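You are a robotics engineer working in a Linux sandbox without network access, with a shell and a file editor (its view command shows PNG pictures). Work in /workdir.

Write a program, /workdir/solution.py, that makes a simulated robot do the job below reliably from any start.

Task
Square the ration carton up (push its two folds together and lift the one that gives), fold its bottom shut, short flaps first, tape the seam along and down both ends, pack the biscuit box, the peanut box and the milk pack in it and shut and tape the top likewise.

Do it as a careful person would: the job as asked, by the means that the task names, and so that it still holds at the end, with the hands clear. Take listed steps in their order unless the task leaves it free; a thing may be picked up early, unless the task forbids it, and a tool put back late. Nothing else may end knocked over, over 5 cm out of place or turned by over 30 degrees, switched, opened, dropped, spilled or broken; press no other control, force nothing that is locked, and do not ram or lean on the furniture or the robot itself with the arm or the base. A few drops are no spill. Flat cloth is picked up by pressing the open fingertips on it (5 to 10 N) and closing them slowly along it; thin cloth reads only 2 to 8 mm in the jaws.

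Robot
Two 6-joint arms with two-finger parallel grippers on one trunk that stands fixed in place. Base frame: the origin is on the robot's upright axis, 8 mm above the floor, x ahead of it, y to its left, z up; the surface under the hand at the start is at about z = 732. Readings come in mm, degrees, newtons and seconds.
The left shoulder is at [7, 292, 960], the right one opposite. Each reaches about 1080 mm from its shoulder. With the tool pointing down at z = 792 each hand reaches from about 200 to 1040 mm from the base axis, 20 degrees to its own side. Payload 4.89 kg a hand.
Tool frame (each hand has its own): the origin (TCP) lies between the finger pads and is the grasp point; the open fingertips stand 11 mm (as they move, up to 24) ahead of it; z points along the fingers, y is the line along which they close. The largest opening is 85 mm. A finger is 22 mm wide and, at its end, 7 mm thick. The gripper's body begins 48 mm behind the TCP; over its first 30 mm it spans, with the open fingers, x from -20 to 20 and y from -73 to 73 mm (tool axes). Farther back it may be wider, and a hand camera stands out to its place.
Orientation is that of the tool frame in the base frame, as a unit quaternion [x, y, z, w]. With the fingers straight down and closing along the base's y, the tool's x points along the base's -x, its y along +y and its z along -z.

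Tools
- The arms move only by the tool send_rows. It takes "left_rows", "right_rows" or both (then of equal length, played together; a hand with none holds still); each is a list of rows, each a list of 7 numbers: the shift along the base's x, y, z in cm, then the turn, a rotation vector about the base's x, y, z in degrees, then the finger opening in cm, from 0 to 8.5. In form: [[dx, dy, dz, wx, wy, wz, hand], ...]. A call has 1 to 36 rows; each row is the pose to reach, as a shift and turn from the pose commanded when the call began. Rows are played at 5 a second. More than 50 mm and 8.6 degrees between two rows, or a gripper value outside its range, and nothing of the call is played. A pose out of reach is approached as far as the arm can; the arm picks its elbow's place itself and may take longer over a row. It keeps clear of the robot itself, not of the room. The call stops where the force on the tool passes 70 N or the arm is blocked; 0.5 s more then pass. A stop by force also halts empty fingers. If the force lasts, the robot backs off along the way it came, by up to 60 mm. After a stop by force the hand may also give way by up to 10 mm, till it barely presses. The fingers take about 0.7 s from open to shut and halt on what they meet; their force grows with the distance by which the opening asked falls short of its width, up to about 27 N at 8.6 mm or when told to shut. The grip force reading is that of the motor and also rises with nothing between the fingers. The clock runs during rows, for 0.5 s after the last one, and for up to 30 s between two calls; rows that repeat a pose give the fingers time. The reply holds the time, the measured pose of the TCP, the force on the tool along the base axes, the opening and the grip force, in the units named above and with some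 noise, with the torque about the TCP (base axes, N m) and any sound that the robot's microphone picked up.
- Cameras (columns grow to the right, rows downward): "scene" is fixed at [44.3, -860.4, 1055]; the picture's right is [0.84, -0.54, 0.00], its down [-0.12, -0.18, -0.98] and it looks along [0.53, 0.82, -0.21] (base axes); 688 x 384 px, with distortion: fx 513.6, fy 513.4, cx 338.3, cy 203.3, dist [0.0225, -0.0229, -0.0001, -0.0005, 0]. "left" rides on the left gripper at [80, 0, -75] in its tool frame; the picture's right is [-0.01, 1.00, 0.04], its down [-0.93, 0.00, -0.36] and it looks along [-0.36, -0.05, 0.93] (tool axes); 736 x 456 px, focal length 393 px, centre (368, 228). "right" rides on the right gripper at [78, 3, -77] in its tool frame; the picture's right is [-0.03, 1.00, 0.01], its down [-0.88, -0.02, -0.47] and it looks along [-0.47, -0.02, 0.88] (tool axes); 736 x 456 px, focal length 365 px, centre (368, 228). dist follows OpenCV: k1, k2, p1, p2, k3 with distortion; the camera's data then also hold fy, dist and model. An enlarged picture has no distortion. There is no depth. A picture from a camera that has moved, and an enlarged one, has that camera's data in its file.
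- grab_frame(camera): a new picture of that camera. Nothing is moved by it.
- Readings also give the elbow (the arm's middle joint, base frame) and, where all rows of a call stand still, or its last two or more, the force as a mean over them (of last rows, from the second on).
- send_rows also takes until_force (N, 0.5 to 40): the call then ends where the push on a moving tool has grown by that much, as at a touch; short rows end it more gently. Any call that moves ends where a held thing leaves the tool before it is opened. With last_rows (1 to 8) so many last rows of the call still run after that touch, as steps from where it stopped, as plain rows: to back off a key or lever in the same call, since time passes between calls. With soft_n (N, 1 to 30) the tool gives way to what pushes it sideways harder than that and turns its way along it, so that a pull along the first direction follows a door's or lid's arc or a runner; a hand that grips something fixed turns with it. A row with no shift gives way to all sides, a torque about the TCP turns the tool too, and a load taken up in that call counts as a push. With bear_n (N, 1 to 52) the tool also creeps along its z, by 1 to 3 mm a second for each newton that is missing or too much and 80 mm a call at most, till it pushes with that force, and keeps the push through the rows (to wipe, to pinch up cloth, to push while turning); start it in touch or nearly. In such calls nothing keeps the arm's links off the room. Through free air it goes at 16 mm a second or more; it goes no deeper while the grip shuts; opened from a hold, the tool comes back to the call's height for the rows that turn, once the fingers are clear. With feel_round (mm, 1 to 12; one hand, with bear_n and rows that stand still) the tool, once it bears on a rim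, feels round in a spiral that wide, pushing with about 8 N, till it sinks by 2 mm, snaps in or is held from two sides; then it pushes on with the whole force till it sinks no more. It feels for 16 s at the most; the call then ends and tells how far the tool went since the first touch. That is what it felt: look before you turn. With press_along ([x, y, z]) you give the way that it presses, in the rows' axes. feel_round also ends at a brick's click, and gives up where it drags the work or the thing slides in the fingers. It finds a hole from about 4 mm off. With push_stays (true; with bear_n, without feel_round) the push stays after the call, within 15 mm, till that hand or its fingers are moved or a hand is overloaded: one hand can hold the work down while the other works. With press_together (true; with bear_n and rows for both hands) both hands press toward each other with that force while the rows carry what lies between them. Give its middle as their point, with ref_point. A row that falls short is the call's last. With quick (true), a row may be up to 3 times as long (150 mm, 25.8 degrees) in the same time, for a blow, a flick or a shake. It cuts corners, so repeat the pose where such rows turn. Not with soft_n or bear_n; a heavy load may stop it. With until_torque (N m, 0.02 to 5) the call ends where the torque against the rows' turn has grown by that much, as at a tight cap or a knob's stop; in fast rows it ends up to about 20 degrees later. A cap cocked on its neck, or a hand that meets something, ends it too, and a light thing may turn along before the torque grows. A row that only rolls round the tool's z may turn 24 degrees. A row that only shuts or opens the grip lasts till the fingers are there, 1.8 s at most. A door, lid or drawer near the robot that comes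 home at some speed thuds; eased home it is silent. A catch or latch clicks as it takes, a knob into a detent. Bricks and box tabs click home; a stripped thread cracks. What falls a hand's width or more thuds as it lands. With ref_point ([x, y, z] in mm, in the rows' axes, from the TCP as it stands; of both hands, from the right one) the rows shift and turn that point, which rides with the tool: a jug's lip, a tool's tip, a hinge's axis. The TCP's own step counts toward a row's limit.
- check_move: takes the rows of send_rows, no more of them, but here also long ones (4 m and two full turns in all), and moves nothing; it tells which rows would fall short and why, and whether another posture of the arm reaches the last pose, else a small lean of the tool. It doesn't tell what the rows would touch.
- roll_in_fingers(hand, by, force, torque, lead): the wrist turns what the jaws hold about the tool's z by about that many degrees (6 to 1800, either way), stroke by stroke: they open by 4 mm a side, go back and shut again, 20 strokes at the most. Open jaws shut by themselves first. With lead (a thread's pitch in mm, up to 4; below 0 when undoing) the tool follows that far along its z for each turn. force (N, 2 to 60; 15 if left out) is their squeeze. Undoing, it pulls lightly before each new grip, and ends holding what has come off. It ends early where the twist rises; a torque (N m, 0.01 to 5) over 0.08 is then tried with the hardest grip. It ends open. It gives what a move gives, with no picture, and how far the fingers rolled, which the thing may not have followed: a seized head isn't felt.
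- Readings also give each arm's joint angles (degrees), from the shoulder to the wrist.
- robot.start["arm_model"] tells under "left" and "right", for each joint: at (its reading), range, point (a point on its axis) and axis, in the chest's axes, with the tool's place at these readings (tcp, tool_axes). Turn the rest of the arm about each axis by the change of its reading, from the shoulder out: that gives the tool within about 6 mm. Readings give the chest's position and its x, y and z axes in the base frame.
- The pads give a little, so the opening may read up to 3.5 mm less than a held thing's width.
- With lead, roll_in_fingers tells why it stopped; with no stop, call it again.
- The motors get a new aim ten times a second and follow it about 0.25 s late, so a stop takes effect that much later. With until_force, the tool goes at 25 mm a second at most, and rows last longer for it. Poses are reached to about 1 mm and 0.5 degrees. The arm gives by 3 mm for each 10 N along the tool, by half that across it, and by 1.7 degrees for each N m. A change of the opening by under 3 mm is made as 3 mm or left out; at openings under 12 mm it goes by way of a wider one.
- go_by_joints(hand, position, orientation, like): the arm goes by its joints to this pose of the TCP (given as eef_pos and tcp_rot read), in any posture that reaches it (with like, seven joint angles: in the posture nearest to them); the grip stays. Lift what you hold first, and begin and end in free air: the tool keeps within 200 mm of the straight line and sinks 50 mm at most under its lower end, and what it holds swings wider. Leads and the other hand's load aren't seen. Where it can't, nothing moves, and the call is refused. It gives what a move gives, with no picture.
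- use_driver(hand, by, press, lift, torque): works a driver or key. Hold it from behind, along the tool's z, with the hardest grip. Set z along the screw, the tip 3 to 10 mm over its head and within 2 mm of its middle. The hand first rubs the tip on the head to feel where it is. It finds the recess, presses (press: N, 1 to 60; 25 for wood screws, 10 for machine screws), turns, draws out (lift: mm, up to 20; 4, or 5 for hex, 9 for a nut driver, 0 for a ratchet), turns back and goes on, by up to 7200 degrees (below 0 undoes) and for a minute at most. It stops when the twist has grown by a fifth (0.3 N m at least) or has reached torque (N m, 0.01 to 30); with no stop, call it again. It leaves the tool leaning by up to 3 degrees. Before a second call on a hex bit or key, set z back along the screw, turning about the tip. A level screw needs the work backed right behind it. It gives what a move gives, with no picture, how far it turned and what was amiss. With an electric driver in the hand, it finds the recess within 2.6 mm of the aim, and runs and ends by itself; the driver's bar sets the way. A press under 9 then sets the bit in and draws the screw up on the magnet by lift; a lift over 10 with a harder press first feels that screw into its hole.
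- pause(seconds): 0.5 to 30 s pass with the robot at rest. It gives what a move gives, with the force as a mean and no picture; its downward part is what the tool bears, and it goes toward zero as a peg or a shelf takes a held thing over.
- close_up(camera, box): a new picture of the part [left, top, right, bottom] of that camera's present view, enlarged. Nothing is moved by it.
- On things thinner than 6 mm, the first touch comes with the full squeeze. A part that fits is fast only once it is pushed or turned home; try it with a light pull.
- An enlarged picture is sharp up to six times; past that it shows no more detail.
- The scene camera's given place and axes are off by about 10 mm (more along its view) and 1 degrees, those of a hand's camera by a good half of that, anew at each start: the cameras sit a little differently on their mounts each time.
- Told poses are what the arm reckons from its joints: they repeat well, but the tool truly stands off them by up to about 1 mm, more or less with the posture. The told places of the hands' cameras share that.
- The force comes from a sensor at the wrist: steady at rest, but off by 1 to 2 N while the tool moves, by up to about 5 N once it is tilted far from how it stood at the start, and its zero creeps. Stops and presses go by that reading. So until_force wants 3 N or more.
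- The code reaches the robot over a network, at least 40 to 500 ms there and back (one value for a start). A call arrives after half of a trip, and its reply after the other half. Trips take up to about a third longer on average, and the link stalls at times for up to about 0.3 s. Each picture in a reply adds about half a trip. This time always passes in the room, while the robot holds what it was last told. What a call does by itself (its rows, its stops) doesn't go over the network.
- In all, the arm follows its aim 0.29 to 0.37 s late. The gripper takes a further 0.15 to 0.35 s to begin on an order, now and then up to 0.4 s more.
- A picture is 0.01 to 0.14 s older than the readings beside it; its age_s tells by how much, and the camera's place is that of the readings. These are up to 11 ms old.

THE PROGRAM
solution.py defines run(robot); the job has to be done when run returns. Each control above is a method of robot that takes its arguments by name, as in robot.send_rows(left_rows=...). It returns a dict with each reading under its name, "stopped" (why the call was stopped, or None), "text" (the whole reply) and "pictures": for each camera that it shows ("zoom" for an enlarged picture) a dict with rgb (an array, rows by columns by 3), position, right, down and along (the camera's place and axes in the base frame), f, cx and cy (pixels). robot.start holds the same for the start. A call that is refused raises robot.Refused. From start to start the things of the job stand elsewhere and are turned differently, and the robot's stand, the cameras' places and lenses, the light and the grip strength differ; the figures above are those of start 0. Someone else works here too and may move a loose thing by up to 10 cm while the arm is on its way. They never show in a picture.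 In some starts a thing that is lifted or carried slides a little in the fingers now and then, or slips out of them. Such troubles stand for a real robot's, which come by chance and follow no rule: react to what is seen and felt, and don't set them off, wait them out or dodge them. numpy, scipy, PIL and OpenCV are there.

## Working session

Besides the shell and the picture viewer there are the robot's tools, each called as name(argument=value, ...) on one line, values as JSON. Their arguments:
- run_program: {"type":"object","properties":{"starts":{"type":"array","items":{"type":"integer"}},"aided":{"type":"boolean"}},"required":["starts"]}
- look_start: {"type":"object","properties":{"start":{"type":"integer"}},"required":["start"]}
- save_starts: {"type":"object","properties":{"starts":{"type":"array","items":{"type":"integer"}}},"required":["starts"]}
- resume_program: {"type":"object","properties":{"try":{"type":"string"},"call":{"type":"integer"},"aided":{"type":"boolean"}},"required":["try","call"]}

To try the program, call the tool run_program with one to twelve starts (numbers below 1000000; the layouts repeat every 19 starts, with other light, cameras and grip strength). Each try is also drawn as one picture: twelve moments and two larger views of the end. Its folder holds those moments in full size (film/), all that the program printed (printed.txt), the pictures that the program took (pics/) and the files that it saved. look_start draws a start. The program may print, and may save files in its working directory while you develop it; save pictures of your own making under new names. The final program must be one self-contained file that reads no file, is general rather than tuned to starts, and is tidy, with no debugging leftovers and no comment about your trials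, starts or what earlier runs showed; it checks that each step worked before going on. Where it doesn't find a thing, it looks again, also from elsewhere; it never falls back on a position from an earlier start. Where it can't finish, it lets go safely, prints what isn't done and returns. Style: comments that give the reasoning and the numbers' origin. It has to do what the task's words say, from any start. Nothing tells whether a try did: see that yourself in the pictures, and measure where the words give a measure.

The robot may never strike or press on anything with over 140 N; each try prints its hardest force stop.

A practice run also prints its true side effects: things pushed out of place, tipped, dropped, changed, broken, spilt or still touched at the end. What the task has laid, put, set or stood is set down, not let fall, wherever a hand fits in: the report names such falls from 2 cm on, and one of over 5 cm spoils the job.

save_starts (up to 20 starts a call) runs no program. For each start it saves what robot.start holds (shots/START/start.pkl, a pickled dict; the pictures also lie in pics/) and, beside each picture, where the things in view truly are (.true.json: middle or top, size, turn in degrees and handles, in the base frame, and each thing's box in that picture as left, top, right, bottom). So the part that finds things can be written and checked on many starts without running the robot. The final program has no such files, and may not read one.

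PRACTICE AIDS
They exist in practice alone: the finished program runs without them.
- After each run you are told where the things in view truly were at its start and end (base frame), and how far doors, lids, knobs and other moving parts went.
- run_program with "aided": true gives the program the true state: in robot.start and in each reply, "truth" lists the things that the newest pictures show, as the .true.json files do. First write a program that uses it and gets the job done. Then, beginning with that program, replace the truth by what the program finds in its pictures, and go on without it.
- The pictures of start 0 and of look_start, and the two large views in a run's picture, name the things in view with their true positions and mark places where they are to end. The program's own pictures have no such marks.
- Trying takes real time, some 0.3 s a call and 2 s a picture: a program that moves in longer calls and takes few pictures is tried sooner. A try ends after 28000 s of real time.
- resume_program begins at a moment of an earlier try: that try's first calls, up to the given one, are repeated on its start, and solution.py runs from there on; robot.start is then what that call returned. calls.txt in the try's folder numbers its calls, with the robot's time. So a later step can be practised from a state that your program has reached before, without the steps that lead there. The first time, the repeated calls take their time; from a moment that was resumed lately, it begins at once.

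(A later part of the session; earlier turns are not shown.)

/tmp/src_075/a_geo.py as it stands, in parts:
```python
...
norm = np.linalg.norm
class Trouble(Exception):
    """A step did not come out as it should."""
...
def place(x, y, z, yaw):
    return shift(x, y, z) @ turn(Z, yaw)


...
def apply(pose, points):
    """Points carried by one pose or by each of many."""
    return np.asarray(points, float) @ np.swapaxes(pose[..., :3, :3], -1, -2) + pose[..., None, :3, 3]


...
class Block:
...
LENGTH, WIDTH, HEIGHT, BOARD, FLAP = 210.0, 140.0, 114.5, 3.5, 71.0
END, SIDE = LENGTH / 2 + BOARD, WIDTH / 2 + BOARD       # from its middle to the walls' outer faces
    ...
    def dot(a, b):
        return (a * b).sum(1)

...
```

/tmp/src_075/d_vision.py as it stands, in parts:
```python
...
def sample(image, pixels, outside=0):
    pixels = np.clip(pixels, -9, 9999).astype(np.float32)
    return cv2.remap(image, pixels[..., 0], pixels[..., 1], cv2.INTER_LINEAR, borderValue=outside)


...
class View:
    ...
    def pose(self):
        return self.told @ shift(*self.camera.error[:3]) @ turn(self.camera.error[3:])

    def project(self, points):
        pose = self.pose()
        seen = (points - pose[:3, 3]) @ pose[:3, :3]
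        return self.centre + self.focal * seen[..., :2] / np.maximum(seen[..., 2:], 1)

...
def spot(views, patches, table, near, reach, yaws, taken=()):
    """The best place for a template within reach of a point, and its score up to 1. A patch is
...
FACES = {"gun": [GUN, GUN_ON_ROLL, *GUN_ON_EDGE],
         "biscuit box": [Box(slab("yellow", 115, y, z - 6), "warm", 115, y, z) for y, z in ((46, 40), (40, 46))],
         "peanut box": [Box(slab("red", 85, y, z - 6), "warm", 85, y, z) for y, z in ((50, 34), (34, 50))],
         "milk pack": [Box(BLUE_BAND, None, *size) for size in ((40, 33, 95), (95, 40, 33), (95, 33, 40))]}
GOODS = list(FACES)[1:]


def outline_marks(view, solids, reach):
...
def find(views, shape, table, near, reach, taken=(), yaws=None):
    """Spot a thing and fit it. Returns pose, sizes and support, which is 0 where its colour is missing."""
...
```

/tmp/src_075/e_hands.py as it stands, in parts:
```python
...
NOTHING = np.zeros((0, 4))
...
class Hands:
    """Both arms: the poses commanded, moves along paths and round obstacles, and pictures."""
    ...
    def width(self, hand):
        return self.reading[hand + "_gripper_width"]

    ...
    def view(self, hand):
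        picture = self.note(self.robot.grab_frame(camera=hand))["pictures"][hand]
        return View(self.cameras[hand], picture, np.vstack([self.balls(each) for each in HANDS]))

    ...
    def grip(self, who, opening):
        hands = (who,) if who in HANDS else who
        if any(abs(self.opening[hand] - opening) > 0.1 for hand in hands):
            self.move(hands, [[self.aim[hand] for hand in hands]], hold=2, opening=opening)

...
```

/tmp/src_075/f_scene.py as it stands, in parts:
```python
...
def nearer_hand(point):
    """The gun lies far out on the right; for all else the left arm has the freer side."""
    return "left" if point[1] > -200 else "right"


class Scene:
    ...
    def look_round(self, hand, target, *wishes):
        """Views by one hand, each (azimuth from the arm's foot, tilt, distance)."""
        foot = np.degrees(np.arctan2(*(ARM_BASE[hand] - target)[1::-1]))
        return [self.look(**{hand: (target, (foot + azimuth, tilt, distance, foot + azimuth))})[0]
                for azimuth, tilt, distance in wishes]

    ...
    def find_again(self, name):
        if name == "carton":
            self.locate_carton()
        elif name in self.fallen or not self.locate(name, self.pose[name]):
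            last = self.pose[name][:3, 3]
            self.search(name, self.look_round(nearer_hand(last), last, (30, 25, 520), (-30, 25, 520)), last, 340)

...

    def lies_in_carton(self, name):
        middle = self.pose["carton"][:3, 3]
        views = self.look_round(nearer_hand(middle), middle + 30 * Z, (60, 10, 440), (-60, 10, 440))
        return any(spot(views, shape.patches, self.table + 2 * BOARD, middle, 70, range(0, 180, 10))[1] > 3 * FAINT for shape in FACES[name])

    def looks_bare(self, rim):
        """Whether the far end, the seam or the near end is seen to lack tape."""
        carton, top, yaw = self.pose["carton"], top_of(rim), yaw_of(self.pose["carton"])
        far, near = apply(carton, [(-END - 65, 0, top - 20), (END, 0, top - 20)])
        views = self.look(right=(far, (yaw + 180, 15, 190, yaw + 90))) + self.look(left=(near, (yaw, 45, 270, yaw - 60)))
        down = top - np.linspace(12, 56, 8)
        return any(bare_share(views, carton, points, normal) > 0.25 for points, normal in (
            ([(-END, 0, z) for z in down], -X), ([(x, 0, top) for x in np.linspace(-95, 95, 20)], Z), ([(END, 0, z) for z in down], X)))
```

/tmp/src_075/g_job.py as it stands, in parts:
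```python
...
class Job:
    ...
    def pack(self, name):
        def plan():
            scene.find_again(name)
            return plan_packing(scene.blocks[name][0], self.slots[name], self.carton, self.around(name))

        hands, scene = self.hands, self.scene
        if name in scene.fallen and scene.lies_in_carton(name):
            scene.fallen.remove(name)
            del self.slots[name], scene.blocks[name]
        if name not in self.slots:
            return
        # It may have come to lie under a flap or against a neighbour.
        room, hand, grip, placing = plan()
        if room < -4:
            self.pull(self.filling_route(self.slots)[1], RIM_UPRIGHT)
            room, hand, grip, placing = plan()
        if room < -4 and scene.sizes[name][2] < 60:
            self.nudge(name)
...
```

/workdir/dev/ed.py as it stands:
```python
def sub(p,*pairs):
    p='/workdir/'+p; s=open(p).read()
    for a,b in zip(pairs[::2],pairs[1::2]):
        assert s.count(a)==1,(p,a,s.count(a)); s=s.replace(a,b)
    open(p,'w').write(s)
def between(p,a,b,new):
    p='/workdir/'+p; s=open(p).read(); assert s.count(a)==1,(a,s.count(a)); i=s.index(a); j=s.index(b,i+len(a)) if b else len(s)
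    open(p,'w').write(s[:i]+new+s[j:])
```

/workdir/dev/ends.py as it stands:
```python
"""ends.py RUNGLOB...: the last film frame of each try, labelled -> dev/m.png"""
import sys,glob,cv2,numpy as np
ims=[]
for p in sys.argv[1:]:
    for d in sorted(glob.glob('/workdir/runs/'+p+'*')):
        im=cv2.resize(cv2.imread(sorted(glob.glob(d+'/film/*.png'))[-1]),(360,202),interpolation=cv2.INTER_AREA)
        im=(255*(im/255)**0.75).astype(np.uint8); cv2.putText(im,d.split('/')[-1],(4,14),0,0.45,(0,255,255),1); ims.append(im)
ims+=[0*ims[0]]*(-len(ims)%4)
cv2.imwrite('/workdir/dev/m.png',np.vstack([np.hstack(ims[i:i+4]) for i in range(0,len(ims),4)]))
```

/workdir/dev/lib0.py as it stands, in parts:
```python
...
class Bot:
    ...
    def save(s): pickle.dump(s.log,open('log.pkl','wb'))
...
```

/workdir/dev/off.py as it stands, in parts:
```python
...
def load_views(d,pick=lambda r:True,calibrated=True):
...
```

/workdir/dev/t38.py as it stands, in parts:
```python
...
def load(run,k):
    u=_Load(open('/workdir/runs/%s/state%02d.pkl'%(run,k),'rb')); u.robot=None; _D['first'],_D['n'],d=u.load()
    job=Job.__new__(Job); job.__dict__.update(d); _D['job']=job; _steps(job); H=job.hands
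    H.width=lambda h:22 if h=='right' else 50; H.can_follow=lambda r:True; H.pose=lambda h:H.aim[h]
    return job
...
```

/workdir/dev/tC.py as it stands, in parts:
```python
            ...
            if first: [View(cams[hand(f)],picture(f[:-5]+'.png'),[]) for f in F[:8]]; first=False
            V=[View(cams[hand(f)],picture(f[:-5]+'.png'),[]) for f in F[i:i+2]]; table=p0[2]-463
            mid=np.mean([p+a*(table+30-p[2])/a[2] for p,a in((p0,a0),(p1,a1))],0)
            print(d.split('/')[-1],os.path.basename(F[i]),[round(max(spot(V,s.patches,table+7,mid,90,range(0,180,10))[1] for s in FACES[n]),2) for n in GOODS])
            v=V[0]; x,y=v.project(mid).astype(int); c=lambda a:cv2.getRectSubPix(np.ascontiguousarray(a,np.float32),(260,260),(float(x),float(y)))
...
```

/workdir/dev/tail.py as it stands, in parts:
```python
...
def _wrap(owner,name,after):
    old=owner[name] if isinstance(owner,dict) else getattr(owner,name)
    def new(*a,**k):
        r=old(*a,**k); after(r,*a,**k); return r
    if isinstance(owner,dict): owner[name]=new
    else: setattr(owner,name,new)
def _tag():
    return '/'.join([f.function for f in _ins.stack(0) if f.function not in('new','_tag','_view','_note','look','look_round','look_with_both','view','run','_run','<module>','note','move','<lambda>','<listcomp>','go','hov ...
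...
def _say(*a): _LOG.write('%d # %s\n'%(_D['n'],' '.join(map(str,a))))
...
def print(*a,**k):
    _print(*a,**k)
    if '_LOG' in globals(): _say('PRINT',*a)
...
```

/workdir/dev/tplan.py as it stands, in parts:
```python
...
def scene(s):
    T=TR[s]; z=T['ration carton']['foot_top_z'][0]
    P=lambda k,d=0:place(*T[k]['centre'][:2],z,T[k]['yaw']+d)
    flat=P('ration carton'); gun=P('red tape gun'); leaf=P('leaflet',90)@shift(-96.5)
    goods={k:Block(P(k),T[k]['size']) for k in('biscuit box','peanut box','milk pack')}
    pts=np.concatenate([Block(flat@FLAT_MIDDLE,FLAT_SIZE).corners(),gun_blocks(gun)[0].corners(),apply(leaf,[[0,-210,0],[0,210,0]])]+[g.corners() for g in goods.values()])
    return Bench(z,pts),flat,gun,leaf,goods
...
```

View /workdir/dev/m.png

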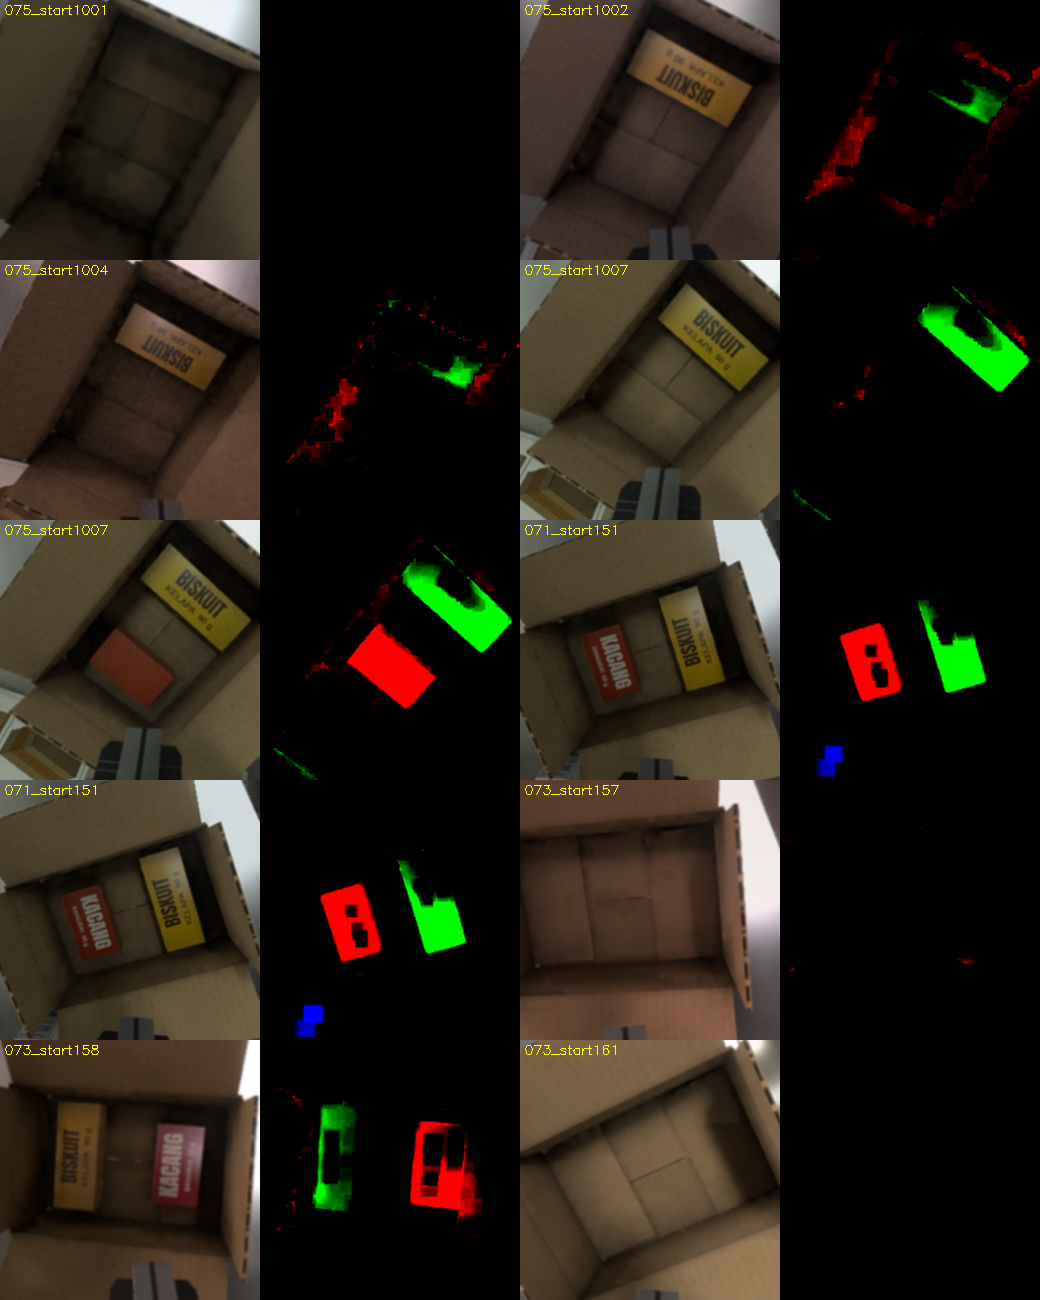

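```bash
cd /workdir; sed -n '/^def find/,/^def bare/p' src/d_vision.py | head -24; python3 - <<'E'
exec(open('dev/ed.py').read())
sub('dev/tC.py',"[round(max(spot(V,s.patches,table+7,mid,90,range(0,180,10))[1] for s in FACES[n]),2) for n in GOODS])",
"['%.2f/%.2f'%(max(spot(V,s.patches,table+7,mid,90,range(0,180,10))[1] for s in FACES[n]),max(find(V,s,table+7,mid,90)[2] for s in FACES[n])) for n in GOODS])",
"table=p0[2]-463","table=p0[2]-468")
E
python3 dev/tC.py 075 071_start151 073_start157 073_start158 073_start161 066 061
```

```text
def find(views, shape, table, near, reach, taken=(), yaws=None):
    """Spot a thing and fit it. Returns pose, sizes and support, which is 0 where its colour is missing."""
    pose, score = spot(views, shape.patches, table, near, reach, range(0, shape.period, 6) if yaws is None else yaws, taken)
    if score < FAINT:
        return pose, shape.sizes, 0.0
    if not isinstance(shape, Box):
        return settle(views, shape, pose)
    return max((settle(views, shape, *guess, reaches=(7, 4)) for guess in rim_guesses(views, pose, shape.sizes)),
               key=lambda result: result[2] - abs(result[1] / shape.sizes - 1).max())


def bare_share(views, carton, points, normal):
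075_start1001 382_left.json ['0.00/0.00', '0.00/0.00', '0.00/0.00']
075_start1002 383_left.json ['0.06/0.00', '0.29/0.52', '0.00/0.00']
075_start1004 400_left.json ['0.07/0.00', '0.24/0.47', '0.00/0.00']
075_start1007 387_left.json ['0.37/0.73', '0.05/0.00', '0.00/0.00']
075_start1007 450_left.json ['0.36/0.76', '0.88/0.58', '0.00/0.00']
071_start151 518_left.json ['0.33/0.77', '0.80/0.62', '0.00/0.00']
071_start151 553_left.json ['0.33/0.82', '0.81/0.65', '0.00/0.00']
073_start157 341_left.json ['0.00/0.00', '0.02/0.00', '0.00/0.00']
073_start158 385_left.json ['0.18/0.54', '0.32/0.51', '0.00/0.00']
073_start161 328_left.json ['0.00/0.00', '0.00/0.00', '0.00/0.00']
066_start125 340_left.json ['0.00/0.00', '0.34/0.42', '0.00/0.00']
066_start92 411_left.json ['0.21/0.73', '0.90/0.62', '0.00/0.00']
061_start82 400_right.json ['0.59/0.65', '0.65/0.58', '0.00/0.00']
061_start89 393_left.json ['0.00/0.00', '0.05/0.00', '0.00/0.00']
```

```bash
cd /workdir && python3 - <<'E'
exec(open('dev/ed.py').read())
sub('src/d_vision.py','''def bare_share(views''','''def share_inside(view, carton, tint):
    """The share of the open carton's floor whose colour differs from the card's by that tint. Dark corners,
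    which the walls' light tinges, are left out."""
    rgb = sample(view.rgb, view.project(apply(carton, np.mgrid[-100:101:4, -64:65:4, 35:36].T[0]))).reshape(-1, 3)
    ratios, brightness = -np.diff(np.log(rgb + 4)), rgb.max(1)
    return np.mean((brightness > np.median(brightness)) & ((ratios - np.median(ratios, axis=0)) @ tint > np.dot(tint, tint)))


def bare_share(views''','''GOODS = list(FACES)[1:]
''','''GOODS = list(FACES)[1:]
TINTS = dict(zip(GOODS, ((0, 0.3), (0.22, -0.1), (-0.2, -0.3))))     # nearly half the way from the card's colour to theirs
''')
s=open('dev/tC.py').read(); i=s.index("['%.2f/"); j=s.index('\n',i)
open('dev/tC.py','w').write(s[:i]+"[' '.join('%.3f'%share_inside(v,place(*mid[:2],table,-20),TINTS[n]) for v in V) for n in GOODS])"+s[j:])
E
python3 dev/tC.py 075 071_start151 073_start157 073_start158 073_start161 066 061
```

```text
075_start1001 382_left.json ['0.000 0.000', '0.000 0.000', '0.000 0.001']
075_start1002 383_left.json ['0.126 0.001', '0.000 0.000', '0.000 0.000']
075_start1004 400_left.json ['0.046 0.000', '0.000 0.000', '0.000 0.001']
075_start1007 387_left.json ['0.100 0.003', '0.000 0.000', '0.006 0.000']
075_start1007 450_left.json ['0.093 0.004', '0.169 0.168', '0.010 0.000']
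071_start151 518_left.json ['0.150 0.020', '0.106 0.111', '0.000 0.001']
071_start151 553_left.json ['0.142 0.018', '0.109 0.109', '0.000 0.000']
073_start157 341_left.json ['0.000 0.000', '0.000 0.000', '0.033 0.001']
073_start158 385_left.json ['0.099 0.030', '0.081 0.014', '0.071 0.140']
073_start161 328_left.json ['0.000 0.000', '0.000 0.000', '0.000 0.000']
066_start125 340_left.json ['0.000 0.000', '0.000 0.000', '0.000 0.000']
066_start92 411_left.json ['0.138 0.007', '0.115 0.106', '0.000 0.000']
061_start82 400_right.json ['0.193 0.182', '0.036 0.066', '0.000 0.000']
061_start89 393_left.json ['0.019 0.000', '0.000 0.000', '0.000 0.000']
```

```bash
cd /workdir && python3 - <<'E'
exec(open('dev/ed.py').read())
between('src/f_scene.py','    def lies_in_carton','    def looks_bare','''    def fell_into_carton(self, name):
        """Look for one of the goods that has slipped. Glare in the carton can mislead, so a glimpse of it
        there only counts once it is nowhere on the table."""
        try:
            self.find_again(name)
        except Trouble:
            middle = self.pose["carton"][:3, 3]
            views = self.look_round(nearer_hand(middle), middle + 30 * Z, (60, 10, 440), (-60, 10, 440), (0, 0, 400))
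            if max(share_inside(view, self.pose["carton"], TINTS[name]) for view in views) < 0.025:     # half the smallest top
                raise
            self.fallen.remove(name)
            del self.blocks[name]
        return name not in self.blocks

''')
sub('src/g_job.py','''        if name in scene.fallen and scene.lies_in_carton(name):
            scene.fallen.remove(name)
            del self.slots[name], scene.blocks[name]
''','''        if name in scene.fallen and scene.fell_into_carton(name):
            del self.slots[name]
''')
E
cat > dev/x_inside.py <<'E'
_touch=Hands.touch
def _t(s,hand,*a,**k):
    r=_touch(s,hand,*a,**k)
    if 'pack' in _tag() and len(s.load[hand]):
        s.load[hand]=NOTHING; s.grip(hand,s.width(hand)+14); raise Trouble('DEV pretended slip')
    return r
Hands.touch=_t
_wrap(globals(),'share_inside',lambda r,*a:_say('inside %.3f'%r))
E
dev/mk.sh resume 073_start163 11 15 dev/x_inside.py
```

```text
276 # STAGE 11 pack the biscuit box
```

resume_program(try="073_start163", call=276, aided=true)

```text
start 163: the program ran to its end; ended at 894 s after 274 calls; force stops 0; side effects: none; picture: runs/076_start163/film.png
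truly, at the start (base frame, mm): ration carton middle [456.0, -147.0, 737.0], turned -78.0 degrees; biscuit box middle [401.0, 203.0, 755.0], turned -81.0 degrees; ration carton inside top [407.0, -157.0, 809.0], turned -78.0 degrees; peanut box middle [333.0, 54.0, 752.0], turned -35.0 degrees; milk pack middle [440.0, 66.0, 784.0], turned -97.0 degrees; red tape gun middle [529.0, -539.0, 764.0], turned 34.0 degrees; ration carton back top flap middle [574.0, -265.0, 746.0], turned to 0.0 degrees (shut 90.0, open 0.0); ration carton right wall middle [492.0, -318.0, 739.0], turned to 2.0 degrees (shut 90.0, open 0.0); ration carton back wall middle [485.0, -284.0, 746.0], turned to 178.0 degrees (shut 90.0, open 0.0); leaflet middle [797.0, -205.0, 868.0], turned -80.0 degrees; ration carton right bottom flap middle [406.0, -336.0, 739.0], turned to -0.0 degrees (shut 90.0, open 0.0); ration carton left top flap middle [534.0, -95.0, 743.0], turned to 0.0 degrees (shut 90.0, open 0.0); ration carton back bottom flap middle [395.0, -303.0, 746.0], turned to 0.0 degrees (shut 90.0, open 0.0); ration carton front top flap middle [545.0, -128.0, 737.0], turned to 0.0 degrees (shut 90.0, open 0.0); ration carton left wall middle [448.0, -113.0, 743.0], turned to 2.0 degrees (shut 90.0, open 0.0)
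truly, at the end (base frame, mm): ration carton middle [472.0, -206.0, 792.0], turned 157.0 degrees; biscuit box middle [448.0, -121.0, 762.0], turned 68.0 degrees; peanut box middle [545.0, -159.0, 759.0], turned 67.0 degrees; milk pack middle [498.0, -139.0, 788.0], turned -113.0 degrees; red tape gun middle [531.0, -537.0, 764.0], turned 34.0 degrees
truly, parts that move: ration carton back top flap turns from 90 (shut) to 0 (open) degrees: 0 at the start, -88.1 to 1.2 on the way, -51.6 at the end; ration carton right wall turns from 90 (shut) to 0 (open) degrees: 2 at the start, 2 to 135 on the way, 87.3 at the end; ration carton back wall turns from 90 (shut) to 0 (open) degrees: 178 at the start, 45 to 178 on the way, 92.7 at the end; ration carton right bottom flap turns from 90 (shut) to 0 (open) degrees: -0 at the start, -0 to 145.9 on the way, 89.9 at the end; ration carton left top flap turns from 90 (shut) to 0 (open) degrees: 0 at the start, 0 to 0 on the way, 0 at the end; ration carton back bottom flap turns from 90 (shut) to 0 (open) degrees: 0 at the start, -0.3 to 90.3 on the way, 90.2 at the end; ration carton front top flap turns from 90 (shut) to 0 (open) degrees: 0 at the start, -88.2 to 0.9 on the way, -51.6 at the end; ration carton left wall turns from 90 (shut) to 0 (open) degrees: 2 at the start, 2 to 135 on the way, 87.3 at the end
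Letting go, because DEV pretended slip.
Letting go, because DEV pretended slip.
Letting go, because DEV pretended slip.
Letting go, because the milk pack was not found.
Letting go, because the milk pack was not found.
Letting go, because the milk pack was not found.
Not done: pack the milk pack; slide the full carton to where there is room; fold the top's short flaps; fold the top's long flaps; tape the top; put the tape gun back; take the hands away
real 426
```

```bash
cd /workdir && grep -E "STAGE|PRINT|inside|fit locate/|fit search|spot search" runs/076_start163/log.txt | cut -c1-130 | awk '/fit locate/{n++; if($(NF-1)>m)m=$(NF-1); next} {if(n)print "   fits",n,"max",m; n=0;m=0; print}' | head -50
```

```text
276 # STAGE 11 pack the biscuit box
   fits 1 max 0.89
297 # PRINT Letting go, because DEV pretended slip.
348 # inside 0.078
348 # inside 0.005
348 # inside 0.121
348 # STAGE 12 pack the peanut box
   fits 1 max 0.93
369 # PRINT Letting go, because DEV pretended slip.
409 # inside 0.115
409 # inside 0.078
409 # inside 0.122
409 # STAGE 13 pack the milk pack
   fits 1 max 0.81
430 # PRINT Letting go, because DEV pretended slip.
470 # inside 0.000
470 # inside 0.000
470 # inside 0.002
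470 # PRINT Letting go, because the milk pack was not found.
509 # inside 0.000
509 # inside 0.000
509 # inside 0.002
509 # PRINT Letting go, because the milk pack was not found.
548 # inside 0.000
548 # inside 0.000
548 # inside 0.002
548 # PRINT Letting go, because the milk pack was not found.
550 # PRINT Not done: pack the milk pack; slide the full carton to where there is room; fold the top's short flaps; fold the top's
550 # PRINT real 426
```

```bash
cd /workdir; cat > dev/tD.py <<'E'
exec(open('/workdir/dev/off.py').read())
cams,V=load_views('runs/076_start163',lambda r:r['tag'].startswith('fell_into'))
ims=[]
for v in V[3:9]:
    c=v.r['known']['carton']; x,y=v.project(c[:3,3]+35*Z); ims.append(cv2.getRectSubPix(v.rgb,(220,220),(float(x),float(y))))
    rgb=sample(v.rgb,v.project(apply(c,np.mgrid[-100:101:4,-64:65:4,35:36].T[0]))).reshape(-1,3); r=-np.diff(np.log(rgb+4))
    t=sample(v.rgb,v.project(apply(c,[[(0,0,100)]]))).reshape(3)
    print(['%.3f'%share_inside(v,c,TINTS[n]) for n in GOODS],np.median(r,0).round(2),t.round(),(-np.diff(np.log(t+4))-np.median(r,0)).round(2))
Image.fromarray(np.hstack(ims[2:]).astype(np.uint8)).save('dev/m.png')
E
python3 dev/tD.py
```

```text
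['0.143', '0.115', '0.001'] [0.26 0.31] [19. 13.  8.] [0.07 0.03]
['0.002', '0.078', '0.002'] [0.26 0.26] [32. 24. 16.] [0.   0.05]
['0.115', '0.122', '0.002'] [0.25 0.31] [25. 18. 12.] [ 0.05 -0.02]
['0.144', '0.101', '0.000'] [0.24 0.26] [84. 76. 77.] [-0.15 -0.27]
['0.002', '0.070', '0.000'] [0.22 0.17] [102.  92.  93.] [-0.12 -0.18]
['0.139', '0.094', '0.002'] [0.23 0.29] [98. 89. 89.] [-0.14 -0.29]
```

View /workdir/dev/m.png

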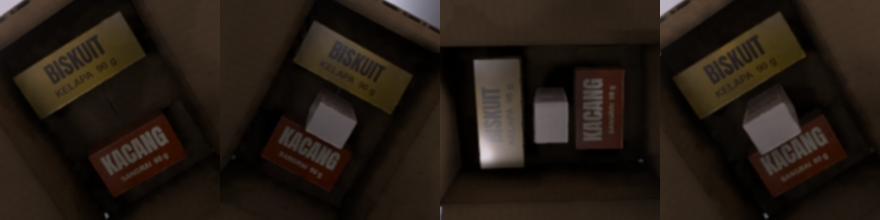

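```bash
cd /workdir && python3 - <<'E'
exec(open('dev/ed.py').read())
sub('src/d_vision.py','(-0.2, -0.3))))     # nearly half the way','(-0.08, -0.14))))   # about half the way')
sub('src/f_scene.py','''        there only counts once it is nowhere on the table."""''','''        there only counts if it slipped over the carton and is nowhere on the table."""''',
'''            middle = self.pose["carton"][:3, 3]
            views = self.look_round(nearer_hand(middle), middle + 30 * Z, (60''','''            middle = self.pose["carton"][:3, 3]
            if norm(self.pose[name][:3, 3] - middle) > END + FLAP:
                raise
            views = self.look_round(nearer_hand(middle), middle + 30 * Z, (60''')
E
python3 dev/tD.py | cut -c1-30; dev/mk.sh final; cp -r src /tmp/src_077
```

```text
['0.143', '0.115', '0.070'] [0
['0.002', '0.078', '0.181'] [0
['0.115', '0.122', '0.051'] [0
['0.144', '0.101', '0.137'] [0
['0.002', '0.070', '0.153'] [0
['0.139', '0.094', '0.131'] [0
```

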